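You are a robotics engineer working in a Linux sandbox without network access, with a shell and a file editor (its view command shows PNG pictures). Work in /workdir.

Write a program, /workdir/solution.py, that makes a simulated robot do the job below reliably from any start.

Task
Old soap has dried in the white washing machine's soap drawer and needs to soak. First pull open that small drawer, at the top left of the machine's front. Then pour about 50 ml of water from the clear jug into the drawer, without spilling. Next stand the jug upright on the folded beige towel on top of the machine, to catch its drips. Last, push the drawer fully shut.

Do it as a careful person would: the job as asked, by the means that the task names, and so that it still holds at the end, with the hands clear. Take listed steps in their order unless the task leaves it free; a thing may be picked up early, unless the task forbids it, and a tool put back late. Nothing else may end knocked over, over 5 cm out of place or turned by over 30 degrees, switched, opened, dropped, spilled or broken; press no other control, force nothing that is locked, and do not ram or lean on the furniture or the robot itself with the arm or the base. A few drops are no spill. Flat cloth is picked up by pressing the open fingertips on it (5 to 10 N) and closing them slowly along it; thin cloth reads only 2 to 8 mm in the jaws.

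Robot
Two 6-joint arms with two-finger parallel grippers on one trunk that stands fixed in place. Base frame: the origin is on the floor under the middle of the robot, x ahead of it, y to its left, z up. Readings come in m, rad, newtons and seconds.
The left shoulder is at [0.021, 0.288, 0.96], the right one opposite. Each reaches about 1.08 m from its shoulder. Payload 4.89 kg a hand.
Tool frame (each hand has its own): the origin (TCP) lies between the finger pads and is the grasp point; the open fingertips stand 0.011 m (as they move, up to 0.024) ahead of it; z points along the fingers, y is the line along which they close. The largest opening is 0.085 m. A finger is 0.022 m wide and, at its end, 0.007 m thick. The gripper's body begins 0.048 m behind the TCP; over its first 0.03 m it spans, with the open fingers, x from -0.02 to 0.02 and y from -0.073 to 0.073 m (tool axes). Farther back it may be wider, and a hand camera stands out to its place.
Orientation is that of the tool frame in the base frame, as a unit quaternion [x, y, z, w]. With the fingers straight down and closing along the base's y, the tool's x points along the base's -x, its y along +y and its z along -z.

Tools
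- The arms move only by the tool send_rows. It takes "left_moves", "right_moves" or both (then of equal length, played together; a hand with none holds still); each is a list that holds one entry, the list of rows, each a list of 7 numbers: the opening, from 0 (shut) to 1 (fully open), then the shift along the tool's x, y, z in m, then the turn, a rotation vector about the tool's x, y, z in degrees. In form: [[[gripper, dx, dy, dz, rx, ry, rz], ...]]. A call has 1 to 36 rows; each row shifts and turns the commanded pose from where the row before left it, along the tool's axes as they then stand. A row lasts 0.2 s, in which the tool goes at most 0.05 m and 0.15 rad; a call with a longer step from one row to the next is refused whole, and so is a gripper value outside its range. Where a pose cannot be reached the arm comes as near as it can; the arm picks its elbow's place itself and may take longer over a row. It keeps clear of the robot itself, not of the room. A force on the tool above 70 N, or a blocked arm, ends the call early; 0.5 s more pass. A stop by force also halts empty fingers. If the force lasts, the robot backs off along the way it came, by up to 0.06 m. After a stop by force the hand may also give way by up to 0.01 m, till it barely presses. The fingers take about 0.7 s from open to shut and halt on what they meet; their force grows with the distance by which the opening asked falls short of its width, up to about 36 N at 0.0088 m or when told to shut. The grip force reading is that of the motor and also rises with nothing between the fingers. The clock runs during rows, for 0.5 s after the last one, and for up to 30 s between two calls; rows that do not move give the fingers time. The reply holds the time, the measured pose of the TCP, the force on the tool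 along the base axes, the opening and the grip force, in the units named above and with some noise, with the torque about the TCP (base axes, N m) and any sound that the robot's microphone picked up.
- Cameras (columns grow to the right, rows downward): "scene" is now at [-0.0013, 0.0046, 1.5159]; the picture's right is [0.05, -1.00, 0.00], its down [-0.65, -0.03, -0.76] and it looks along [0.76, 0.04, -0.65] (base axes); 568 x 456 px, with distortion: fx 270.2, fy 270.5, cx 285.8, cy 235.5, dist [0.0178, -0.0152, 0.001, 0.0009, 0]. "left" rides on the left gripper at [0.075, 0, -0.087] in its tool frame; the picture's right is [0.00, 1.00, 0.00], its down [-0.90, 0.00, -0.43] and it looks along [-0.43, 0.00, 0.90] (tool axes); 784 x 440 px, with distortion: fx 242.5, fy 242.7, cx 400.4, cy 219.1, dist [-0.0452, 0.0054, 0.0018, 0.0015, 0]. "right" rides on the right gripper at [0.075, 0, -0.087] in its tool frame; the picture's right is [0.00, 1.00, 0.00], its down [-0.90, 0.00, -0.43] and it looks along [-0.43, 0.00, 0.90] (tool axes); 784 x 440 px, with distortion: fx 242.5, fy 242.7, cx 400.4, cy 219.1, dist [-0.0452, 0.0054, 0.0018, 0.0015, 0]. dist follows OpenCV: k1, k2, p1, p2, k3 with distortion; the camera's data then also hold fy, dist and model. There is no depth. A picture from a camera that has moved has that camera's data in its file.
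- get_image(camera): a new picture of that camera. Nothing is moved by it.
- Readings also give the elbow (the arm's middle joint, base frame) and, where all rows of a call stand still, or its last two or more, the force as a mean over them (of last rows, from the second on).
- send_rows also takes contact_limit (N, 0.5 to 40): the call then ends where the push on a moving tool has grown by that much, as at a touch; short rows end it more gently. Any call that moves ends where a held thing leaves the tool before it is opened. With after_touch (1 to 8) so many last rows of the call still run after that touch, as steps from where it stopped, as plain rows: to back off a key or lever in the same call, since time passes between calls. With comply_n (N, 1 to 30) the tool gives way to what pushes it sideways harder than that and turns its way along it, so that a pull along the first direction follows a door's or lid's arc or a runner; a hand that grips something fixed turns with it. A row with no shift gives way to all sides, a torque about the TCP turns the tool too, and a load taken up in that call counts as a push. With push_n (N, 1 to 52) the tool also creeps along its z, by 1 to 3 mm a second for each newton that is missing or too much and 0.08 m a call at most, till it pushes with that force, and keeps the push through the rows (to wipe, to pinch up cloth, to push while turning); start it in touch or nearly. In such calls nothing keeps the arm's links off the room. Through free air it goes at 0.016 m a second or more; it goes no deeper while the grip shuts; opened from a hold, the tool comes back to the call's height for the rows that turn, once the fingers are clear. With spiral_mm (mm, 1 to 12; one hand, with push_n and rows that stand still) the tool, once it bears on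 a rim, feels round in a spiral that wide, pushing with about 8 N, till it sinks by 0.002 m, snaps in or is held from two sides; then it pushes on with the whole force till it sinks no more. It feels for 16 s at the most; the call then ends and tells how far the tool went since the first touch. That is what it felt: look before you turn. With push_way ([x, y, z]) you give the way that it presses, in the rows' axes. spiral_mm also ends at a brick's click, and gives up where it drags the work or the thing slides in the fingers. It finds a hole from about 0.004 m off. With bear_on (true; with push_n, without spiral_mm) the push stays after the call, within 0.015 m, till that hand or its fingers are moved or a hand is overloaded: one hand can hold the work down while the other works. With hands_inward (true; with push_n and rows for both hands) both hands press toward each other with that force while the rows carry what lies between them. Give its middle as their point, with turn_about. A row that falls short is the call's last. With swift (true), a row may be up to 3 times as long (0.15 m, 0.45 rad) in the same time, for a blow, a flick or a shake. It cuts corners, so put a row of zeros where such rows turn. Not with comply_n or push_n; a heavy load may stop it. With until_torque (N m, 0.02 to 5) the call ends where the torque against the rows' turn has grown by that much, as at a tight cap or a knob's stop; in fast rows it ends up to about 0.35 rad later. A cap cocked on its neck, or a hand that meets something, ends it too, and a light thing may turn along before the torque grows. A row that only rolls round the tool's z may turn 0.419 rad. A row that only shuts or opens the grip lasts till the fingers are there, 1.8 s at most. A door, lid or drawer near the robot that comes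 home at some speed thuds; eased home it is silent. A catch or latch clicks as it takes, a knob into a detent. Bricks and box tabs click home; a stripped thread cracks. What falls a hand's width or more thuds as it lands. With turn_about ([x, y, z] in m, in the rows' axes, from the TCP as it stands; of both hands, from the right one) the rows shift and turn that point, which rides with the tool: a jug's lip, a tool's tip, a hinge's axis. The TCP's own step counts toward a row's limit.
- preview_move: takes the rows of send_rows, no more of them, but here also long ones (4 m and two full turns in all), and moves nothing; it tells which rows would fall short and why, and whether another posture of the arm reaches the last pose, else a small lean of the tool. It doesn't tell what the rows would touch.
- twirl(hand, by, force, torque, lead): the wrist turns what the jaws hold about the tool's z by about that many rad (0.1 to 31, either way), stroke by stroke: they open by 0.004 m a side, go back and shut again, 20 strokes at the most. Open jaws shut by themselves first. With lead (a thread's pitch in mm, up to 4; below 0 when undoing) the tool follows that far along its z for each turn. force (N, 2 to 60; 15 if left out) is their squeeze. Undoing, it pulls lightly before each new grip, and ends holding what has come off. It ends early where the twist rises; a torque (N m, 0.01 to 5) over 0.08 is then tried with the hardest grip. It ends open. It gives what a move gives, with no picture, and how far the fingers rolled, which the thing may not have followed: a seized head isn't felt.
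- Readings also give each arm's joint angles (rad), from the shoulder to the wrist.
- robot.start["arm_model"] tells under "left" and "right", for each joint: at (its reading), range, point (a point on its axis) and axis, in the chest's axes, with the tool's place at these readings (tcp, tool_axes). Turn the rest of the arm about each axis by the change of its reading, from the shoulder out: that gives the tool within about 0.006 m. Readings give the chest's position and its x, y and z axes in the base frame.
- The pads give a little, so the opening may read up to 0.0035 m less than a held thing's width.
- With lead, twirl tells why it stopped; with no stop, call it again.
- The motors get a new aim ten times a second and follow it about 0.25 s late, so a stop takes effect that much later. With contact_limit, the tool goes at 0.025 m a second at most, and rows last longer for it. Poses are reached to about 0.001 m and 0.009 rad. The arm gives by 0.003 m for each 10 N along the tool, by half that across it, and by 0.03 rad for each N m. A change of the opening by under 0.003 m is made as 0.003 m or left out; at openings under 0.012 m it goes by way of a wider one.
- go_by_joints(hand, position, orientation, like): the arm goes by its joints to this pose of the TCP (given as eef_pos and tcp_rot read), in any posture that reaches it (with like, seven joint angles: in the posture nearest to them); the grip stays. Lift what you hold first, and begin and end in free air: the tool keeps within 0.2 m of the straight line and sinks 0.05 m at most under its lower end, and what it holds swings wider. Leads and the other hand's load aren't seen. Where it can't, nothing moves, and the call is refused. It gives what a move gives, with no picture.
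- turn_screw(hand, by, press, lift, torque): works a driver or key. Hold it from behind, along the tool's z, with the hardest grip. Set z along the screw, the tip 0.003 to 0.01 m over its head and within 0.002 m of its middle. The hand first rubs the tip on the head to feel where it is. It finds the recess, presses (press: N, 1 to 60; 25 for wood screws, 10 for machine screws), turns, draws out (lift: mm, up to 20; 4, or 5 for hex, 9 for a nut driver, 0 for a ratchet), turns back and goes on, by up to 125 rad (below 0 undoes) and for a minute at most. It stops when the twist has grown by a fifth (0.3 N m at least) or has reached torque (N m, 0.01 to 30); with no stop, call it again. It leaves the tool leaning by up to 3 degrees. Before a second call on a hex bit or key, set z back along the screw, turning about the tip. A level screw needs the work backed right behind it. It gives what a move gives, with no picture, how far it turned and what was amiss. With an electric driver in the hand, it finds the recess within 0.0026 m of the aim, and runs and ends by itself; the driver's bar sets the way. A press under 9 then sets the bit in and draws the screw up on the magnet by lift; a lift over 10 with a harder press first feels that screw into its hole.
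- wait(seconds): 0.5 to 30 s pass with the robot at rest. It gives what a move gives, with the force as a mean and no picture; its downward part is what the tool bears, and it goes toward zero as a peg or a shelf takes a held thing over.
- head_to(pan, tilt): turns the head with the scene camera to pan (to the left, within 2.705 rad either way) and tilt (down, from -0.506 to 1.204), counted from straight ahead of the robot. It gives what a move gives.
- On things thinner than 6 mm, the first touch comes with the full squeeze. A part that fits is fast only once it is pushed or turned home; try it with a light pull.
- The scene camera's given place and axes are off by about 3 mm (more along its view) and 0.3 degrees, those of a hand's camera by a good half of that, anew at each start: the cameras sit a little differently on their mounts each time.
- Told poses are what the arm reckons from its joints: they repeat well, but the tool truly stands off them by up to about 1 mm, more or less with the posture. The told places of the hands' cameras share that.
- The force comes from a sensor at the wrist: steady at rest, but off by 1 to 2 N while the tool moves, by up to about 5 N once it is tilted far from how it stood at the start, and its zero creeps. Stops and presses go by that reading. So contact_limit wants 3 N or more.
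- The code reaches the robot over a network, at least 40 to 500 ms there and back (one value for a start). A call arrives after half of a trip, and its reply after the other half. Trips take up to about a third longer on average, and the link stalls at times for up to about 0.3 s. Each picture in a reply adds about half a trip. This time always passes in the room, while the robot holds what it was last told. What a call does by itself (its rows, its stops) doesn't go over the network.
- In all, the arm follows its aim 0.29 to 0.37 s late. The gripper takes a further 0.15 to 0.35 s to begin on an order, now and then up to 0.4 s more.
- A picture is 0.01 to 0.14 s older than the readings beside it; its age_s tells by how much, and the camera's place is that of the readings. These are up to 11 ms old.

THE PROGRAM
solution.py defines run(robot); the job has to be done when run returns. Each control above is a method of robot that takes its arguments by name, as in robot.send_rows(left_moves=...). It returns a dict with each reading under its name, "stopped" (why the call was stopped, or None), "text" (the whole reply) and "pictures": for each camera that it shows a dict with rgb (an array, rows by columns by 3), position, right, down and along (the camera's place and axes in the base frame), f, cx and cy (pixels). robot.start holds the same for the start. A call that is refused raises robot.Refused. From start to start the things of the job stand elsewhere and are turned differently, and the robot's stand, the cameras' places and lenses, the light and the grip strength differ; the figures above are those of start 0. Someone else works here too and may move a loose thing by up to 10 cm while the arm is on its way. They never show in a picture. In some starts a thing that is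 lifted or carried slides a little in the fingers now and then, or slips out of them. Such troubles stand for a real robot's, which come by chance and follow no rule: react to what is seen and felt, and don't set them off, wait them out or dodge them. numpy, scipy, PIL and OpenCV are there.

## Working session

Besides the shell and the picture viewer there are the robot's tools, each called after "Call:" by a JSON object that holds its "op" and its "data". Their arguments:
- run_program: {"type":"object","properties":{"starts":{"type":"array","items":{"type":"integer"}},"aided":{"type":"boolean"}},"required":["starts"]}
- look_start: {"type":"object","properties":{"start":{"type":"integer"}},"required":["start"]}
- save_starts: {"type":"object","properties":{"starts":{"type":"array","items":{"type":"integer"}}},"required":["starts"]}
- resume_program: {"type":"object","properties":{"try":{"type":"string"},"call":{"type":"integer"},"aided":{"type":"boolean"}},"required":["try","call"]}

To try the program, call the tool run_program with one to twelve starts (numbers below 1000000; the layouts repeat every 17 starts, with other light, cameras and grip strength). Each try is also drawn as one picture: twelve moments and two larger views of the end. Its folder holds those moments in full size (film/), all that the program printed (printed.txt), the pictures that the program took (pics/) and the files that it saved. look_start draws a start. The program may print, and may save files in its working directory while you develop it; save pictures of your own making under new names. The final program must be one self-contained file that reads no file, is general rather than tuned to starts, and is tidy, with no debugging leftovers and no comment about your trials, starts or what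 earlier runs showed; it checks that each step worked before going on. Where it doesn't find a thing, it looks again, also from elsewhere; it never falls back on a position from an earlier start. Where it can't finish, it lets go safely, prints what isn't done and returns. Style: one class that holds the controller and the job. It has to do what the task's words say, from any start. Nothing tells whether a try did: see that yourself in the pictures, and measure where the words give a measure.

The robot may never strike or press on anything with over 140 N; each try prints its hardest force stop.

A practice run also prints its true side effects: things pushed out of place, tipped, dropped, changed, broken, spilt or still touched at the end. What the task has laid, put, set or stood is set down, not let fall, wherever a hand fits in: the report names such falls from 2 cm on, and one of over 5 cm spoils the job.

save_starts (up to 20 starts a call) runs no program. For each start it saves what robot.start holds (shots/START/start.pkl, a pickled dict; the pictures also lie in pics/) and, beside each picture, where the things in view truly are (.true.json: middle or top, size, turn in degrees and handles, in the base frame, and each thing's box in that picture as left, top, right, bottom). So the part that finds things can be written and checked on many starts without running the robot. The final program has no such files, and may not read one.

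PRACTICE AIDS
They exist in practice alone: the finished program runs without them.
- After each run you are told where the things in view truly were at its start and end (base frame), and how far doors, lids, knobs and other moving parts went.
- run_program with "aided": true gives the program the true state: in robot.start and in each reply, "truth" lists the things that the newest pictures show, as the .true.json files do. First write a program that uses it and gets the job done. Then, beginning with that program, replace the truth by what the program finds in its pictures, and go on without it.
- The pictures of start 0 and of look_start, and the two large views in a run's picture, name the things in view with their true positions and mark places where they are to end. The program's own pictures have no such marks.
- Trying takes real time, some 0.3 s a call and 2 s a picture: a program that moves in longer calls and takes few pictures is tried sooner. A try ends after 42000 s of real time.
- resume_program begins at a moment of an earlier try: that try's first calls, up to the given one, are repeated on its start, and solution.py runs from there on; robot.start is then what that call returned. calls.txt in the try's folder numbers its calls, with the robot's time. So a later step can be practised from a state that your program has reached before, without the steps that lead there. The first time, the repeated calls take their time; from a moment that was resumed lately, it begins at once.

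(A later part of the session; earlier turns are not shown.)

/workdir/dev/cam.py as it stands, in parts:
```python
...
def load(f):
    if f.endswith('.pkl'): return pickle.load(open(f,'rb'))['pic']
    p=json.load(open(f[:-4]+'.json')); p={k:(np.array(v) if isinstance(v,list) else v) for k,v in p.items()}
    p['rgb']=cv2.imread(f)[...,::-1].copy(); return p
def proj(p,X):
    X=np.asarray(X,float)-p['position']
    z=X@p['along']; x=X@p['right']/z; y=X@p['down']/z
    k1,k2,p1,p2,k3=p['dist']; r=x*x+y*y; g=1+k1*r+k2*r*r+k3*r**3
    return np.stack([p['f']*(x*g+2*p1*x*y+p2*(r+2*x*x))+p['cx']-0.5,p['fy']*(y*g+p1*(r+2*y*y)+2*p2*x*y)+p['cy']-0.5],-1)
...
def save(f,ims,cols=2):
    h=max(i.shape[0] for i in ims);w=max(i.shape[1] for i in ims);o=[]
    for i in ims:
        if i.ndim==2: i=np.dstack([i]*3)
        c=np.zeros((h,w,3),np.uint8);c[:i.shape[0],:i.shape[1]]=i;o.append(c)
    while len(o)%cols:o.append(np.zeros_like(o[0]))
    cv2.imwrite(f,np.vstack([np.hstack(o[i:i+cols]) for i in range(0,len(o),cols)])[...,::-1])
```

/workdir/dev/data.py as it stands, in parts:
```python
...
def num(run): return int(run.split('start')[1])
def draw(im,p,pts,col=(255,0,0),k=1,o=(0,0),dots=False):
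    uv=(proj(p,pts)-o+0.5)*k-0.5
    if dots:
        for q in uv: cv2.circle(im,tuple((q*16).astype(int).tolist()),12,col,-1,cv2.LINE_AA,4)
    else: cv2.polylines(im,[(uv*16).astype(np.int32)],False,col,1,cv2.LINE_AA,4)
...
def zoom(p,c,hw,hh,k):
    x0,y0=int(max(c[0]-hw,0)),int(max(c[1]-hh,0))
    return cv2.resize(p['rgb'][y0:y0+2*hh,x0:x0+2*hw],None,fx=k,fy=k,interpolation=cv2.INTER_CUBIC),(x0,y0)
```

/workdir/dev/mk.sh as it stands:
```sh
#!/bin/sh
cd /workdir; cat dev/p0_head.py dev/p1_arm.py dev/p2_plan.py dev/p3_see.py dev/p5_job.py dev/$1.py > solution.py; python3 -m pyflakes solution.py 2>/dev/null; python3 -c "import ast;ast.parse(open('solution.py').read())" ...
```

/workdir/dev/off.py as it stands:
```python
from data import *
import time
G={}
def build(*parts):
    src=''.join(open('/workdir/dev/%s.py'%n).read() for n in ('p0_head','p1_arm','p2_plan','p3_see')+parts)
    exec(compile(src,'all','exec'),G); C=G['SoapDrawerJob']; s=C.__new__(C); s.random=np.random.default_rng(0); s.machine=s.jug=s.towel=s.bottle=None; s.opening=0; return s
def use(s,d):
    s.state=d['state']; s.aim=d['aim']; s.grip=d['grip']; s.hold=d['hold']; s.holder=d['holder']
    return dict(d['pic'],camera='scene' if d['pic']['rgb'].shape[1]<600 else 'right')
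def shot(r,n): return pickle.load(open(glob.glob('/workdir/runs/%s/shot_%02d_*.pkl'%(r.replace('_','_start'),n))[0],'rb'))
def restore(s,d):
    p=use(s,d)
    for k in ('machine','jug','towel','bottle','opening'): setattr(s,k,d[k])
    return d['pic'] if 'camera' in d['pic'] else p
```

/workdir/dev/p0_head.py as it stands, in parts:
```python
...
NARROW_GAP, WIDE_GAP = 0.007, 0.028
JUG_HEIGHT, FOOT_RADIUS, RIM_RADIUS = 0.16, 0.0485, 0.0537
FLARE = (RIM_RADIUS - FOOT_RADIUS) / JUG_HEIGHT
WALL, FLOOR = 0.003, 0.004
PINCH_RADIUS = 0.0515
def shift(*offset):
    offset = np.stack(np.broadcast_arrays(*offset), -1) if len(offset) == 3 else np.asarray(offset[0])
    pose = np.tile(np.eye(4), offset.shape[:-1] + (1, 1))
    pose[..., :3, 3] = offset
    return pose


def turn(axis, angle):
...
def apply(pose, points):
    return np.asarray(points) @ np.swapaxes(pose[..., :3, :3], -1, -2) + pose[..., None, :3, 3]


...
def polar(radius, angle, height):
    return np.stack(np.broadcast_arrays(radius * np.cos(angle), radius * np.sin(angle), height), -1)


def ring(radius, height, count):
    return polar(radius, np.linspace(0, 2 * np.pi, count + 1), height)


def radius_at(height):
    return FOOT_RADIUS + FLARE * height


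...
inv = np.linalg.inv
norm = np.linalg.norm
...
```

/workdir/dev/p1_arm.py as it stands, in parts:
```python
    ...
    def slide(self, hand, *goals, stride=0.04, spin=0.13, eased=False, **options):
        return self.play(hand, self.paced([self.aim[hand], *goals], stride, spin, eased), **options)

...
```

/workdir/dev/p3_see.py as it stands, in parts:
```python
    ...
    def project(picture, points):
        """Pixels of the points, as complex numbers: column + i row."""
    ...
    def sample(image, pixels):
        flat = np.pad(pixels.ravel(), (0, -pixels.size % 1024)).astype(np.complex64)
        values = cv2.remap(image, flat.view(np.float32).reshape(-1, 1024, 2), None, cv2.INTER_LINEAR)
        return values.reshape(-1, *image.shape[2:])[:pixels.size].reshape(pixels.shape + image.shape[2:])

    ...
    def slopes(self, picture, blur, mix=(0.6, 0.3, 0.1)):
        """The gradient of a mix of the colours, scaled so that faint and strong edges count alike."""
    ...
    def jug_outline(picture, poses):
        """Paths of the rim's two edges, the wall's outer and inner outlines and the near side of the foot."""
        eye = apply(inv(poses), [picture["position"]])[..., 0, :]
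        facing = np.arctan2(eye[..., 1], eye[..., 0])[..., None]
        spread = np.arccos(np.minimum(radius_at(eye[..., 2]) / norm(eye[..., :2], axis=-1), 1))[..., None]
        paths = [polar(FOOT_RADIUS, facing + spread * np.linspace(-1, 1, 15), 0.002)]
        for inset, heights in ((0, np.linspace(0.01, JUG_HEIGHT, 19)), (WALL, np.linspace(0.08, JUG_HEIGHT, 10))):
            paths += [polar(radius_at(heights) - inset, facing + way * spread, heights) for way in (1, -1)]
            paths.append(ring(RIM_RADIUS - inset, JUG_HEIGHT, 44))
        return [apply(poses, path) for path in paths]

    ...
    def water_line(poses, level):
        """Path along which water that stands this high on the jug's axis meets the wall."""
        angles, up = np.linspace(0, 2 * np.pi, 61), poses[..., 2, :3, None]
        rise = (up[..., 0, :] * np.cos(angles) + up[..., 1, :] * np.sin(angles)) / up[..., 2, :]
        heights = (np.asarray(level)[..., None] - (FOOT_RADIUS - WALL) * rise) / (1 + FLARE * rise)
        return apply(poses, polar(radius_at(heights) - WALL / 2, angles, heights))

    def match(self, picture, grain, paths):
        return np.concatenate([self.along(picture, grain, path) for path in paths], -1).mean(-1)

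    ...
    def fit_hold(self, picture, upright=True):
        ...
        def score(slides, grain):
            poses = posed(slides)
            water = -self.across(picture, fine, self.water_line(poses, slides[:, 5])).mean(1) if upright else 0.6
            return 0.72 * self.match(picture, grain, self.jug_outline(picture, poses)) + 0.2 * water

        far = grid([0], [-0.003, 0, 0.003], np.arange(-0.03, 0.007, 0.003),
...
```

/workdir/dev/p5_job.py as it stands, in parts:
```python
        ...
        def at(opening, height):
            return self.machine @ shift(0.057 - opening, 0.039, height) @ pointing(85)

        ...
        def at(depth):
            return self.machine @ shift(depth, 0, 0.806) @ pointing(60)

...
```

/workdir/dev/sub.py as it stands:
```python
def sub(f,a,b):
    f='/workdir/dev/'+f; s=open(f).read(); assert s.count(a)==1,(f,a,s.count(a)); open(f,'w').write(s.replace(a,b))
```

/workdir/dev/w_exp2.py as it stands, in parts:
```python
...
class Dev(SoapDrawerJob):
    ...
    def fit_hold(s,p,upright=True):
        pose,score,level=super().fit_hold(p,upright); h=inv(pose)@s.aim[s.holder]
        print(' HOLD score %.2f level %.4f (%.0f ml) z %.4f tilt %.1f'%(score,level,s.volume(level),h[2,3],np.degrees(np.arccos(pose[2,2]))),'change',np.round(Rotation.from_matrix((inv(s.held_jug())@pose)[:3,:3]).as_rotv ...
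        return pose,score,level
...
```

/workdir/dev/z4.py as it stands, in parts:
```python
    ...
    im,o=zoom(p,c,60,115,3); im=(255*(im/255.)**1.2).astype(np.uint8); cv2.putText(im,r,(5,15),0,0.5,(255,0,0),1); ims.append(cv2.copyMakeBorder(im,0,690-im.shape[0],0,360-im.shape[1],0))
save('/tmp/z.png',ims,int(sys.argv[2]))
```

```bash
cd /workdir/dev; cat d3.py; cat > g2.py <<'E'
from off import *
s=build('p5_job'); ims=[]
for a in sys.argv[1:]:
    r,n=a.split(':'); d=shot(r,int(n)); p=restore(s,d); e=shot(r,int(n)+1); pose=d['aim']['right']@inv(e['hold'])
    c=proj(p,apply(pose,[[0,0,0.13]]))[0]; im,o=zoom(p,c,150,150,2); raw=im.copy()
    for path in s.jug_outline(p,pose): draw(im,p,path,k=2,o=o,dots=True)
    L=[l for l in open('/workdir/runs/%s/printed.txt'%r.replace('_','_start')).read().split(' shot ') if l.startswith('%d '%int(n))][0]; lv=float(re.search(r'level (\S+)',L).group(1))
    draw(im,p,s.water_line(pose,lv),col=(0,0,255),k=2,o=o,dots=True); cv2.putText(im,a+' %.4f'%lv,(5,15),0,0.5,(255,0,0),1); ims.append(cv2.copyMakeBorder(im,0,600-im.shape[0],0,600-im.shape[1],0))
save('/tmp/z.png',ims,3)
E
python3 g2.py 014_11:12 014_11:14 014_1:28 014_1:29 014_13:26 014_13:27; grep -h -E "HOLD|^> (gauge|take)" ../runs/014_start13/printed.txt | cut -c1-140
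```

```text
from off import *
s=build('p5_job'); ims=[]
for a in sys.argv[1:]:
    r,n=a.split(':'); d=shot(r,int(n)); p=restore(s,d); pose,sc,lv=s.fit_hold(p)
    c=proj(p,apply(pose,[[0,0,0.12]]))[0]; im,o=zoom(p,c,170,150,2.6); raw=im.copy()
    for path in s.jug_outline(p,pose): draw(im,p,path,k=2.6,o=o,dots=True)
    draw(im,p,s.water_line(pose,lv),(0,0,255),2.6,o,True); cv2.putText(im,'%s %.2f %.4f'%(a,sc,lv),(5,20),0,0.6,(255,0,0),1); ims.append(cv2.copyMakeBorder(im,0,780-im.shape[0],0,884-im.shape[1],0))
save('/tmp/a.png',ims,2)
> take
 HOLD score 0.58 level 0.0745 (485 ml) z 0.1372 tilt 3.9 change [-3.   2.5  0.1] foot [0.1467 0.0532 0.8661] true tilt 4
 HOLD score 0.55 level 0.0761 (496 ml) z 0.1354 tilt 1.5 change [-1.5  0.2  0. ] foot [-0.0563 -0.0019  0.8706] true tilt 1
> gauge
 HOLD score 0.55 level 0.0762 (497 ml) z 0.1355 tilt 1.5 change [-0.  -0.1 -0. ] foot [-0.0564 -0.0018  0.8704] true tilt 2
 HOLD score 0.55 level 0.0762 (497 ml) z 0.1352 tilt 1.6 change [-0.1  0.   0. ] foot [-0.0565 -0.0013  0.8707] true tilt 2
 HOLD score 0.56 level 0.0762 (497 ml) z 0.1352 tilt 1.6 change [0. 0. 0.] foot [-0.0565 -0.0014  0.8707] true tilt 2
 HOLD score 0.60 level 0.0770 (503 ml) z 0.1349 tilt 47.0 change [ 4.1  1.6 -0. ] foot [-0.0525  0.2145  0.7994] true tilt 47
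> gauge
 HOLD score 0.56 level 0.0701 (453 ml) z 0.1365 tilt 0.9 change [ 3.4  1.4 -0. ] foot [-0.0566 -0.0045  0.8673] true tilt 1
 HOLD score 0.56 level 0.0700 (453 ml) z 0.1365 tilt 1.0 change [-0.1  0.1  0. ] foot [-0.0563 -0.0044  0.8673] true tilt 1
 HOLD score 0.56 level 0.0700 (452 ml) z 0.1365 tilt 1.0 change [ 0. -0. -0.] foot [-0.0564 -0.0045  0.8673] true tilt 1
 HOLD score 0.58 level 0.0754 (491 ml) z 0.1350 tilt 52.5 change [0.9 0.1 0. ] foot [-0.0579  0.2236  0.8073] true tilt 53
> gauge
 HOLD score 0.54 level 0.0558 (352 ml) z 0.1361 tilt 0.9 change [ 0.2  0.4 -0. ] foot [-0.0553 -0.0055  0.8684] true tilt 1
 HOLD score 0.54 level 0.0540 (339 ml) z 0.1362 tilt 1.8 change [-0.5  0.8  0. ] foot [-0.0523 -0.006   0.8682] true tilt 1
 HOLD score 0.54 level 0.0539 (338 ml) z 0.1361 tilt 1.9 change [-0.2 -0.1  0. ] foot [-0.0523 -0.0058  0.8682] true tilt 1
 HOLD score 0.55 level 0.0538 (338 ml) z 0.1362 tilt 1.9 change [ 0.1  0.1 -0. ] foot [-0.0521 -0.0059  0.8682] true tilt 1
```

View /tmp/z.png

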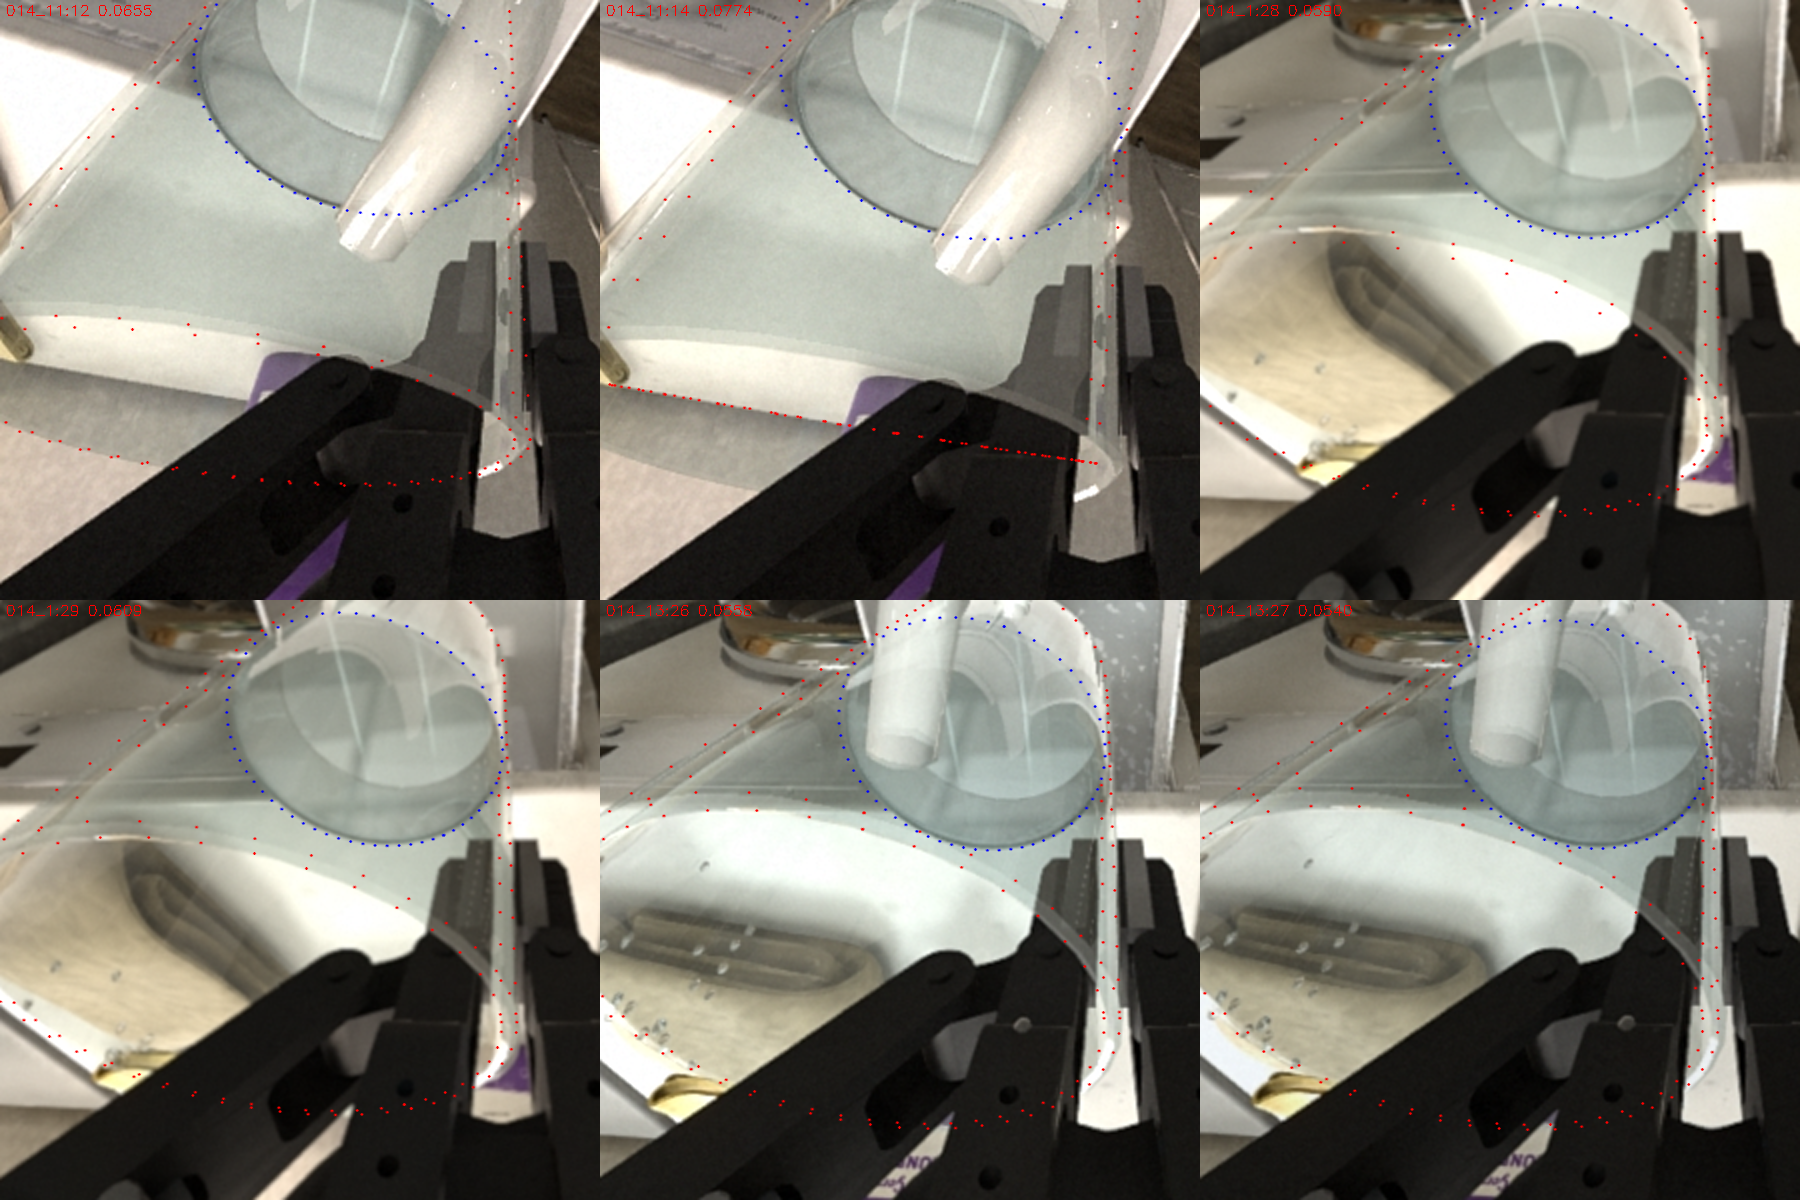

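```bash
cd /workdir/dev; cat > g3.py <<'E'
from off import *
s=build('p5_job'); ims=[]
for a in sys.argv[1:]:
    r,n=a.split(':'); n=int(n); d=shot(r,n); p=dict(restore(s,d)); e=shot(r,n+1); pose=d['aim']['right']@inv(e['hold'])
    p['rgb']=np.mean([shot(r,k)['pic']['rgb'] for k in (n-1,n,n+1)],0).astype(np.uint8)
    im,o=zoom(p,(250,205),180,175,2.6)
    im=cv2.addWeighted(im,2.2,cv2.GaussianBlur(im,(0,0),9),-1.3,0)
    for path in s.jug_outline(p,pose): draw(im,p,path,k=2.6,o=o,dots=True)
    ims.append(im)
save('/tmp/z.png',ims,2)
E
python3 g3.py 014_3:13 014_13:13
```

```text
(no output)
```

View /tmp/z.png

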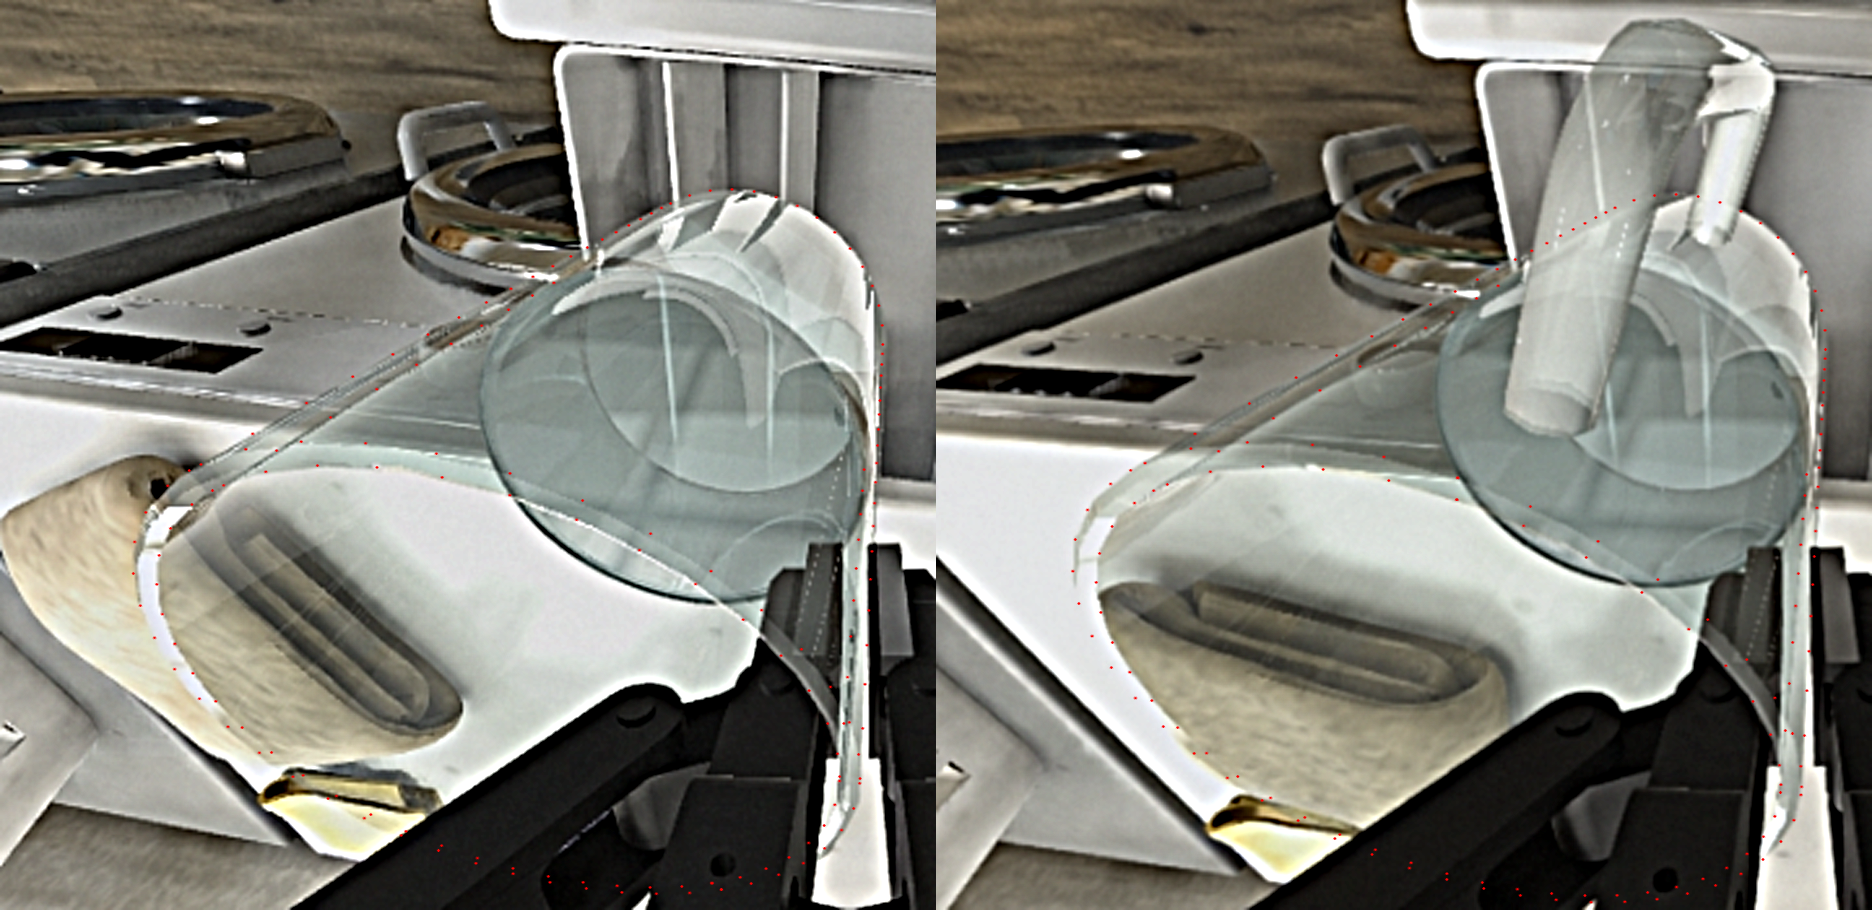

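```bash
cd /workdir/dev; cat > g4.py <<'E'
from off import *
from scipy.optimize import least_squares
s=build('p5_job'); np.set_printoptions(precision=2,suppress=True,linewidth=200)
def groups():
    for r in sorted(glob.glob('/workdir/runs/01[34]_*'),key=num):
        last=None; gs=[]
        for f in sorted(glob.glob(r+'/shot*')):
            tag=f.split('_')[-2]
            if tag=='gauge':
                if last!='gauge': gs.append([])
                gs[-1].append(f)
            last=tag
        for g in gs: yield num(r),g
def curves(p,pose,lv,sh):
    wall,rf,fr,fz,ins,wi,ro=sh*1e-3
    rad=lambda z: rf+(ro-rf)*z/0.16
    eye=apply(inv(pose),[p['position']])[0]; fa=np.arctan2(eye[1],eye[0]); sp=lambda i: np.arccos((rad(eye[2])-i)/norm(eye[:2]))
    a=np.linspace(-1,1,81); ang=fa+np.pi*a*(0.4+0.6*a*a); h1=np.linspace(0.015,0.155,25); h2=np.linspace(0.085,0.155,15)
    P=[polar(fr,fa+sp(0)*np.linspace(-1,1,25),fz),polar(0.0535,ang,0.16),polar(0.0535-wall,ang,0.16)]
    P+=[polar(rad(h1),fa+w*sp(0),h1) for w in (1,-1)]+[polar(rad(h2)-ins,fa+w*sp(ins),h2) for w in (1,-1)]
    A=np.linspace(0,2*np.pi,61); up=pose[2,:3]; hh=lv-(rad(lv)-wi)*(up[0]*np.cos(A)+up[1]*np.sin(A))/up[2]
    P.append(polar(rad(hh)-wi,A,hh))
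    px=[s.project(p,apply(pose,x)) for x in P]
    return np.concatenate([(x[1:]+x[:-1])/2 for x in px]),np.concatenate([1j*np.diff(x)/abs(np.diff(x)) for x in px]),np.concatenate([np.full(len(x)-1,i) for i,x in enumerate(px)])
def mv(pose,x): return pose@shift(0,0,0.12)@shift(x[:3]*1e-3)@turn(0,x[3]*1e-2)@turn(1,x[4]*1e-2)@shift(0,0,-0.12)
if __name__=='__main__':
  D=[]
  for n,g in groups():
    ds=[pickle.load(open(f,'rb')) for f in g]; p=dict(restore(s,ds[0])); p['rgb']=np.mean([d['pic']['rgb'] for d in ds[:3]],0).astype(np.uint8)
    pose,sc,lv=s.fit_hold(p)
    if pose[2,2]<0.99: continue
    D.append([n,p,pose,lv,s.slopes(p,1.0),s.slopes(p,1.5)])
  sh=np.array([3,48.5,48.5,2,3,1.5,53.5])
  for it in range(14):
    H=np.eye(7)*1e-2; b=np.zeros(7); keep=[]; R=[]
    for e in D:
        n,p,pose,lv,sl,sw=e; c,nr,k=curves(p,pose,lv,sh); t=np.arange(-5,5.01,0.1)
        q=c[:,None]+nr[:,None]*t; g=(s.sample(sl,q).view(np.complex64)[...,0]*nr.conj()[:,None]).real; gw=(s.sample(sw,q).view(np.complex64)[...,0]*nr.conj()[:,None]).real
        g=np.where((k==7)[:,None],gw,abs(g)); pk=(g>np.roll(g,1,1))&(g>np.roll(g,-1,1)); pk[:,[0,-1]]=False
        v=g*pk*np.exp(-(t/(4 if it<6 else 2.5))**2); r=t[v.argmax(1)]; w=np.clip(v.max(1),0,2)**2/(1+(r/(1.5 if it<6 else 0.7))**2)
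        Jp=np.array([((curves(p,mv(pose,x),lv+x[5]*1e-3,sh)[0]-c)*nr.conj()).real*100 for x in np.eye(6)*0.01]).T
        Js=np.array([((curves(p,pose,lv,sh+x)[0]-c)*nr.conj()).real*100 for x in np.eye(7)*0.01]).T
        A=inv(Jp.T@(w[:,None]*Jp)); B=Jp.T@(w[:,None]*Js); u=Jp.T@(w*r)
        H+=Js.T@(w[:,None]*Js)-B.T@A@B; b+=Js.T@(w*r)-B.T@A@u; keep.append((A,B,u)); R.append([np.average(abs(r[k==i]),weights=w[k==i]+1e-9) for i in range(8)])
    dx=np.linalg.solve(H,b); sh=sh+dx
    for e,(A,B,u) in zip(D,keep): x=A@(u-B@dx); e[2]=mv(e[2],x); e[3]+=x[5]*1e-3
    print(sh,np.mean(R,0),flush=True)
  print(' '.join('%d:%.1f'%(e[0],e[3]*1e3) for e in D))
  pickle.dump((sh,[e[:4] for e in D]),open('/tmp/cal.pkl','wb'))
E
time OMP_NUM_THREADS=1 python3 g4.py
```

```text
[ 3.03 48.34 47.68 -0.17  3.04  1.7  53.5 ] [0.59 0.63 0.56 0.76 0.84 0.52 1.12 0.46]
[ 3.04 48.26 47.05 -1.96  3.06  1.81 53.51] [0.53 0.58 0.52 0.71 0.83 0.5  1.04 0.42]
[ 3.05 48.22 46.48 -3.71  3.08  1.88 53.53] [0.53 0.58 0.51 0.69 0.83 0.49 0.99 0.4 ]
[ 3.05 48.19 45.99 -5.29  3.08  1.92 53.53] [0.53 0.58 0.51 0.67 0.84 0.49 0.98 0.39]
[ 3.05 48.18 45.57 -6.6   3.09  1.95 53.54] [0.52 0.58 0.5  0.65 0.83 0.49 0.96 0.38]
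[ 3.05 48.18 45.3  -7.46  3.09  1.97 53.54] [0.51 0.59 0.5  0.65 0.83 0.49 0.94 0.38]
[ 3.05 48.29 45.28 -7.61  3.09  2.05 53.53] [0.36 0.4  0.35 0.45 0.56 0.36 0.58 0.28]
[ 3.05 48.39 45.28 -7.67  3.09  2.11 53.53] [0.35 0.39 0.34 0.43 0.53 0.36 0.56 0.27]
[ 3.04 48.48 45.29 -7.69  3.1   2.17 53.53] [0.34 0.38 0.34 0.42 0.51 0.36 0.53 0.27]
[ 3.04 48.56 45.3  -7.7   3.1   2.21 53.52] [0.33 0.38 0.34 0.41 0.5  0.35 0.51 0.26]
[ 3.04 48.63 45.31 -7.67  3.1   2.25 53.52] [0.33 0.38 0.34 0.4  0.48 0.34 0.51 0.26]
[ 3.04 48.69 45.32 -7.64  3.11  2.29 53.52] [0.33 0.38 0.34 0.4  0.47 0.34 0.5  0.26]
[ 3.04 48.74 45.34 -7.6   3.11  2.32 53.51] [0.33 0.38 0.34 0.39 0.47 0.34 0.49 0.26]
[ 3.04 48.78 45.35 -7.57  3.12  2.34 53.51] [0.34 0.38 0.33 0.39 0.47 0.34 0.49 0.26]
1:79.6 1:72.8 1:61.5 3:84.4 3:78.3 3:64.8 5:77.1 5:70.7 5:58.6 6:85.0 6:78.1 6:66.9 8:82.0 8:76.2 8:63.0 9:66.3 9:59.7 9:48.5 10:74.0 10:67.9 10:56.9 13:76.9 13:70.8 13:55.8 14:66.3 14:60.6 14:48.6 15:74.3 15:65.2 15:53.1 16:75.9 16:67.6 16:57.2 19:77.5 19:72.3 20:79.2 20:74.6 21:82.4 21:76.4 22:64.5 22:58.8 23:69.3 23:64.1 25:76.1 25:71.2 25:63.4 26:80.6 27:78.3 27:73.9 27:71.4 28:73.8 28:68.4 29:84.1 29:79.0 29:76.1 31:86.4 31:80.9
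real	0m51.123s
user	0m50.170s
sys	0m1.000s
```

```bash
cd /workdir/dev; cp p3_see.py /tmp/p3_old.py; cat > /tmp/ed3.py <<'E'
import sys; sys.path.insert(0,'/workdir/dev')
from sub import sub
sub('p0_head.py','0.16, 0.0485, 0.0537','0.16, 0.0488, 0.0535')
sub('p3_see.py','''        paths = [polar(FOOT_RADIUS, facing + spread * np.linspace(-1, 1, 15), 0.002)]
''','''        nearness = RIM_RADIUS / norm(eye - JUG_HEIGHT * Z, axis=-1)[..., None]
        around = np.linspace(-np.pi, np.pi, 51)
        paths = [polar(FOOT_RADIUS, facing + spread * np.linspace(-1, 1, 15), 0.002)]
''')
sub('p3_see.py','paths.append(ring(RIM_RADIUS - inset, JUG_HEIGHT, 44))','paths.append(polar(RIM_RADIUS - inset, facing + around - nearness * np.sin(around), JUG_HEIGHT))')
sub('p3_see.py','radius_at(heights) - WALL / 2','radius_at(heights) - 0.8 * WALL')
sub('p3_see.py','''            return 0.72 * self.match(picture, grain, self.jug_outline(picture, poses)) + 0.2 * water
''','''            edge_on = np.maximum(JUG_HEIGHT + 0.009 - apply(inv(poses), [picture["position"]])[:, 0, 2], 0)
            return (0.72 * self.match(picture, grain, self.jug_outline(picture, poses)) + 0.2 * water
                    - 30 * edge_on - 0.25 * norm(slides[:, 3:5], axis=1))
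''')
E
python3 /tmp/ed3.py; cat > g5.py <<'E'
from g4 import *
cur=None
for n,g in list(groups()):
    if n%2!=int(sys.argv[1]): continue
    R=[]; t0=time.time()
    for f in g[:4]:
        d=pickle.load(open(f,'rb')); p=restore(s,d); pose,sc,lv=s.fit_hold(p); j=d['truth']['water jug']
        R.append([lv*1e3,sc,np.degrees(np.arccos(pose[2,2]))-j['tilt']])
    R=np.array(R)
    print(('\n%d: '%n if n!=cur else ' | ')+'%.1f±%.1f s%.2f t%.1f'%(np.median(R[:,0]),np.ptp(R[:,0]),R[:,1].mean(),R[:,2].mean()),end='',flush=True); cur=n
print((time.time()-t0)/len(R))
E
export OMP_NUM_THREADS=1; python3 g5.py 0 > /tmp/o0 & python3 g5.py 1 > /tmp/o1; wait; cat /tmp/o0 /tmp/o1
```

```text
6: 83.7±0.0 s0.56 t-0.6 | 77.9±0.1 s0.65 t-0.4 | 66.5±0.1 s0.62 t-0.2
8: 82.1±0.2 s0.59 t-0.4 | 76.6±0.2 s0.56 t0.1 | 62.5±1.4 s0.52 t0.1
10: 73.8±0.0 s0.55 t-0.5 | 68.0±0.2 s0.48 t0.4 | 57.0±0.1 s0.48 t-0.3
14: 66.2±0.1 s0.64 t0.3 | 59.9±0.0 s0.61 t-0.3 | 48.2±0.0 s0.55 t-0.1
16: 75.5±0.1 s0.57 t-0.4 | 67.3±0.1 s0.56 t0.6 | 56.7±0.2 s0.50 t-0.1
20: 78.9±0.1 s0.56 t-0.8 | 69.9±4.4 s0.58 t1.1
22: 64.6±0.1 s0.63 t0.5 | 59.1±0.1 s0.63 t-0.4
26: 80.4±4.1 s0.51 t1.3
28: 73.4±0.0 s0.58 t-0.2 | 67.8±0.1 s0.59 t-0.50.8559192021687826

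1: 79.3±0.1 s0.59 t0.5 | 72.7±0.1 s0.61 t-0.4 | 61.2±0.0 s0.60 t-0.5
3: 84.2±0.0 s0.62 t0.7 | 77.8±0.2 s0.60 t-0.0 | 64.6±1.0 s0.60 t0.4
5: 76.8±0.2 s0.61 t0.5 | 70.6±0.0 s0.65 t-0.5 | 58.6±0.1 s0.64 t-0.7
9: 66.6±0.1 s0.54 t0.5 | 60.0±0.1 s0.48 t0.4 | 49.0±1.2 s0.45 t-0.1
11: 71.6±14.3 s0.44 t5.2
13: 76.8±0.1 s0.56 t-0.5 | 70.9±0.2 s0.57 t0.0 | 56.5±0.3 s0.58 t0.0
15: 73.9±0.1 s0.61 t-0.5 | 65.0±0.1 s0.64 t-0.2 | 52.9±0.0 s0.57 t-0.0
19: 77.1±0.1 s0.61 t0.2 | 72.1±0.0 s0.62 t-0.2
21: 82.1±0.1 s0.51 t0.8 | 76.6±0.1 s0.54 t-0.4
23: 69.0±0.0 s0.59 t0.3 | 63.9±0.1 s0.56 t-0.6
25: 75.7±0.0 s0.56 t0.5 | 70.9±0.1 s0.51 t-0.5 | 67.7±0.1 s0.51 t-0.7
27: 78.0±0.1 s0.57 t0.9 | 73.4±0.0 s0.62 t0.2 | 71.1±0.1 s0.62 t0.2
29: 83.5±0.1 s0.51 t0.2 | 78.8±0.1 s0.52 t-0.3 | 76.9±1.0 s0.52 t-0.2
31: 86.1±0.0 s0.61 t0.1 | 80.7±0.0 s0.64 t-0.50.8286018371582031
```

```bash
cd /workdir/dev; cat > g6.py <<'E'
from off import *
s=build('p5_job'); np.set_printoptions(precision=0,suppress=True,linewidth=200); rng=np.random.default_rng(0); NP=int(sys.argv[2])
for r in sorted(glob.glob('/workdir/runs/%s_*'%(sys.argv[3] if len(sys.argv)>3 else '01[34]')),key=num)[int(sys.argv[1])::2]:
    o=''; hold=None; cnt=0; bad=''
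    for f in sorted(glob.glob(r+'/shot*')):
        tag=f.split('_')[-2]; d=pickle.load(open(f,'rb'))
        if tag=='run' and 'right' in f: tag='tip'
        if d['holder'] is None: hold=None
        cnt=cnt+1 if tag=='gauge' else 0
        if tag not in('gauge','checkhold','tip') or cnt>3: continue
        p=restore(s,d)
        if hold is not None: s.hold=hold
        pose,sc,lv=s.fit_hold(p,tag!='tip'); j=d['truth']['water jug']; new=inv(pose)@s.aim[s.holder]
        if tag!='tip' and sc>0.38: hold=new
        te=np.degrees(np.arccos(pose[2,2]))-j.get('tilt',0)
        o+=' %.1f'%(lv*1e3) if cnt>1 else ' %s(%.2f %+.1f)'%(tag[0],sc,te)+('%.1f'%(lv*1e3) if tag=='gauge' else '')
        for k in range(NP if cnt<2 else 0):
            piv=turn(2,np.arctan2(new[1,3],new[0,3]))@shift(PINCH_RADIUS,0,new[2,3]); x=[rng.uniform(-12,12),rng.uniform(-2,4),rng.uniform(0,12)]
            s.hold=inv(pose@piv@turn(0,np.radians(x[0]))@turn(1,np.radians(x[1]))@shift(0,0,x[2]*1e-3)@inv(piv))@s.aim[s.holder]
            p2,s2,l2=s.fit_hold(p,tag!='tip'); e=np.degrees(Rotation.from_matrix((inv(pose)@p2)[:3,:3]).as_rotvec()[:2]); 
            if norm(e)>0.7 or s2<0.38: bad+='\n      %s%s %s err %.1f dl %.1f sc %.2f/%.2f'%(f.split('shot_')[1][:2],tag[0],np.array(x),norm(e),1e3*(l2-lv),s2,sc)
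    print(num(r),o,bad,flush=True)
E
export OMP_NUM_THREADS=1; nohup python3 g6.py 0 1 > /tmp/o0 2>&1 &
nohup python3 g6.py 1 1 > /tmp/o1 2>&1 &
cat >> w_exp2.py <<'E'
    for force in (10, 20, 30):
        d.slide("right", at(0.025), stride=0.0015, contact_limit=force)
        d.slide("right", at(-0.005), stride=0.005)
    d.slide("right", at(-0.05), shift(0.06 * Z) @ at(-0.06))
E
./mk.sh w_exp2
```

```text
 1182  6737 60942 solution.py
```

Call:
{"op": "resume_program", "data": {"try": "013_start19", "call": 78}}

```text
start 19: the program ran to its end; ended at 183 s after 8 calls; force stops 0; side effects: none; picture: runs/018_start19/film.png
truly, at the start (base frame, m): washing machine soap drawer middle [0.746, -0.005, 0.77], slid to 0.0 (shut 0.0, open 0.2); water jug middle [0.767, -0.142, 0.93], turned -51.0 degrees; folded hand towel middle [0.793, -0.41, 0.878], turned -7.0 degrees; washing machine power button middle [0.623, -0.328, 0.76], slid to -0.0 (shut 0.0, open 0.002); washing machine start button middle [0.611, -0.433, 0.76], slid to -0.0 (shut 0.0, open 0.002); washing machine program dial middle [0.633, -0.173, 0.776], turned to -0.0 degrees (shut 0.0, open 315.0)
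truly, at the end (base frame, m): washing machine soap drawer middle [0.746, -0.005, 0.77], slid to 0.0 (shut 0.0, open 0.2); water jug middle [0.77, -0.393, 0.973], turned -40.0 degrees; folded hand towel middle [0.793, -0.41, 0.871], turned -7.0 degrees; washing machine program dial middle [0.633, -0.173, 0.776], turned to -0.0 degrees (shut 0.0, open 315.0); microwave door middle [0.372, 0.652, 0.992], turned to 0.0 degrees (shut 0.0, open 100.0); wheat pack middle [0.447, 0.824, 1.141]; microwave power dial middle [0.596, 0.598, 1.045], turned to 180.0 degrees (shut 0.0, open 180.0); washing machine power button middle [0.623, -0.328, 0.76], slid to -0.0 (shut 0.0, open 0.002); microwave timer dial middle [0.596, 0.598, 0.948], turned to -0.0 degrees (shut 0.0, open 300.0); surface spray middle [0.101, 0.777, 1.045], turned 83.0 degrees
truly, parts that move: washing machine soap drawer slides from 0 (shut) to 200 (open) mm: 0 at the start, 0 to 180.4 on the way, 0 at the end; washing machine power button slides from 0 (shut) to 2 (open) mm: -0 at the start, -0 to -0 on the way, -0 at the end; washing machine start button slides from 0 (shut) to 2 (open) mm: -0 at the start, -0 to -0 on the way, -0 at the end; washing machine program dial turns from 0 (shut) to 315 (open) degrees: -0 at the start, -0 to -0 on the way, -0 at the end; microwave door turns from 0 (shut) to 100 (open) degrees: 0 at the start, 0 to 0 on the way, 0 at the end; microwave power dial turns from 0 (shut) to 180 (open) degrees: 180 at the start, 180 to 180 on the way, 180 at the end; microwave timer dial turns from 0 (shut) to 300 (open) degrees: -0 at the start, -0 to -0 on the way, -0 at the end; washing machine door turns from 0 (shut) to 130 (open) degrees: -0 at the start, -0 to -0 on the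 way, -0 at the end
  r t168.5 w749 n33 [-0.0106 -0.      0.8068] F [-1.8, -0.3, 0.1] w 0.0   
  r t171.5 w1052 n24 [-0.0002  0.0002  0.807 ] F [-3.8, 0.1, -0.5] w 0.0 {'contact_limit': 10} stopped in row 12 (right hand): the force on the tool changed by as mu 
  r t172.4 w1147 n1 [-0.0036 -0.      0.8062] F [-0.2, -0.5, 0.0] w 0.0   
  r t175.3 w1428 n20 [0.0029 0.0001 0.8064] F [-2.4, -0.1, -0.1] w 0.0 {'contact_limit': 20} stopped in row 11 (right hand): the force on the tool changed by as mu 
  r t176.5 w1541 n2 [-0.0044 -0.0001  0.8058] F [-0.6, 0.2, -0.3] w 0.0   
  r t180.0 w1865 n20 [0.0031 0.0002 0.8061] F [-3.8, -0.3, -0.7] w 0.0 {'contact_limit': 30} stopped in row 14 (right hand): the force on the tool changed by as mu 
  r t181.2 w1974 n2 [-0.004  -0.0002  0.8062] F [0.1, 0.0, 0.0] w 0.0   
  r t182.5 w2097 n3 [-0.0603 -0.0007  0.865 ] F [-0.7, 0.2, -1.4] w 0.0
```

```bash
cat /tmp/o0 /tmp/o1
```

```text
1  c(0.66 +0.6) c(0.59 +0.5) g(0.59 +0.5)79.3 79.2 79.3 t(0.64 -0.4) g(0.61 -0.4)72.7 72.6 72.7 t(0.62 +0.3) g(0.60 -0.5)61.1 61.1 61.2 
5  c(0.74 +0.6) c(0.61 +0.3) g(0.61 +0.6)76.6 76.8 76.8 t(0.62 +0.2) g(0.65 -0.4)70.6 70.6 70.5 t(0.66 +0.1) g(0.64 -0.7)58.6 58.6 58.7 
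8  c(0.69 -0.1) c(0.65 -0.1) c(0.60 -0.3) g(0.59 -0.3)82.1 82.2 82.1 t(0.65 -0.4) g(0.54 +0.0)76.7 76.4 76.6 t(0.71 -0.5) g(0.53 -0.5)63.3 63.2 61.9 
10  c(0.51 +0.2) c(0.56 -0.5) g(0.56 -0.5)73.8 73.8 73.8 t(0.48 -0.3) g(0.48 +0.4)68.0 68.0 67.9 t(0.46 +0.0) g(0.49 -0.3)57.0 57.0 57.1 
13  c(0.62 +0.0) c(0.56 +0.4) g(0.55 -0.6)76.8 76.8 76.8 t(0.61 +0.0) g(0.56 -0.1)70.9 70.9 70.7 t(0.62 -0.5) g(0.59 -0.1)56.6 56.4 56.5 
15  c(0.77 -0.1) c(0.62 -0.5) g(0.61 -0.5)74.0 74.0 74.0 t(0.66 -0.1) g(0.63 -0.3)64.9 64.9 65.0 t(0.61 -0.6) g(0.57 -0.1)52.9 52.9 53.0 
      27t [ 1. -0.  3.] err 0.7 dl -7.6 sc 0.61/0.61
19  c(0.72 +0.6) c(0.60 +0.2) g(0.61 +0.2)77.1 77.1 77.0 t(0.64 +0.1) g(0.63 -0.2)72.1 72.1 72.1 c(0.46 +0.5) 
21  c(0.62 -0.2) c(0.51 +0.7) g(0.52 +0.7)82.1 82.0 82.1 t(0.56 -0.4) g(0.55 -0.4)76.6 76.6 76.4 c(0.54 +1.0) 
23  c(0.54 +0.7) c(0.68 +0.5) c(0.60 +0.3) g(0.59 +0.3)69.0 69.0 69.0 t(0.53 -0.1) g(0.56 -0.6)63.7 63.8 63.9 c(0.63 +0.1) c(0.63 +0.5) 
25  c(0.76 -0.7) c(0.55 +0.5) g(0.55 +0.4)75.8 75.7 75.8 t(0.65 -0.4) g(0.51 -0.6)71.1 70.9 70.9 c(0.50 -0.7) t(0.67 -0.6) g(0.51 -0.8)67.7 67.7 67.6 c(0.65 +0.3) c(0.61 +0.6) 
      21g [-8.  0.  1.] err 1.5 dl -4.3 sc 0.45/0.51
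27  c(0.55 +0.1) c(0.56 +0.9) g(0.57 +0.9)78.0 78.0 78.0 t(0.58 -0.2) g(0.61 +0.2)73.4 73.4 73.4 c(0.62 +0.3) t(0.65 -0.7) g(0.63 +0.1)71.2 71.0 71.1 c(0.55 +0.2) 
      19c [-10.   1.   2.] err 2.2 dl -5.3 sc 0.48/0.62
29  c(0.56 +0.4) c(0.69 +0.0) c(0.64 -0.2) c(0.51 +0.2) g(0.52 +0.2)83.6 83.5 83.5 t(0.58 -0.7) g(0.53 -0.3)78.7 78.7 78.8 t(0.61 -0.2) g(0.53 -0.5)76.0 75.9 77.1 c(0.53 +0.8) 
      29c [ 5.  3. 12.] err 1.1 dl 0.5 sc 0.49/0.53
3  c(0.67 -0.2) c(0.63 +0.7) g(0.63 +0.7)84.2 84.1 84.2 t(0.66 +0.3) g(0.59 +0.1)77.9 77.8 78.0 t(0.64 -0.6) g(0.60 +0.4)64.5 63.7 64.6 
6  c(0.60 +0.3) c(0.57 -0.6) g(0.57 -0.6)83.7 83.7 83.7 t(0.62 +0.1) g(0.64 -0.4)77.9 77.9 77.9 t(0.63 +0.1) g(0.61 -0.2)66.6 66.6 66.5 
9  c(0.59 -0.1) c(0.53 +0.5) g(0.53 +0.5)66.5 66.6 66.6 t(0.57 +0.0) g(0.47 +0.3)60.1 59.9 60.0 t(0.57 -0.1) g(0.45 +0.0)48.7 48.9 49.1 
      12g [-10.   3.   9.] err 3.5 dl 15.0 sc 0.46/0.53
11  c(0.52 +0.1) c(0.51 +0.4) g(0.51 +0.5)66.1 66.2 66.2 
14  c(0.75 +0.0) c(0.64 +0.4) g(0.64 +0.3)66.1 66.1 66.2 t(0.64 +0.2) g(0.61 +0.4)59.9 59.9 59.9 t(0.62 -0.2) g(0.55 -0.1)48.2 47.5 47.0 
16  c(0.49 +0.2) c(0.58 -0.5) g(0.57 -0.5)75.5 75.7 75.5 t(0.55 -0.4) g(0.56 +0.5)67.2 67.3 67.4 t(0.51 -0.4) g(0.51 -0.1)56.9 56.8 56.7 
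20  c(0.68 -0.0) c(0.59 +0.6) c(0.57 -0.8) g(0.58 -0.8)78.9 78.9 79.0 t(0.66 -0.2) g(0.61 -0.1)74.3 74.1 74.1 c(0.61 -0.7) 
      19g [-5.  2.  7.] err 2.1 dl -4.2 sc 0.56/0.61
22  c(0.68 +0.1) c(0.62 +0.6) g(0.63 +0.6)64.5 64.6 64.6 t(0.59 -0.4) g(0.64 -0.5)59.0 59.0 59.1 c(0.46 +0.9) 
24  
26  c(0.55 -0.6) c(0.63 -0.1) c(0.55 +0.1) g(0.54 +0.2)80.4 80.4 80.4 
      12c [-11.   0.   5.] err 5.2 dl -10.7 sc 0.46/0.55
      13g [-0.  4.  9.] err 1.4 dl 0.3 sc 0.50/0.54
28  c(0.49 +0.3) c(0.59 -0.2) g(0.58 -0.2)73.4 73.5 73.4 t(0.52 -0.6) g(0.60 -0.5)67.8 67.9 67.8 c(0.57 -0.4) 
      10c [-5. -0. 10.] err 0.9 dl -2.3 sc 0.47/0.49
31  c(0.73 -0.2) c(0.74 -0.6) c(0.60 +0.1) g(0.62 +0.1)86.1 86.1 86.0 t(0.71 +0.3) g(0.65 -0.4)80.7 80.7 80.7 c(0.60 -0.1) 
```

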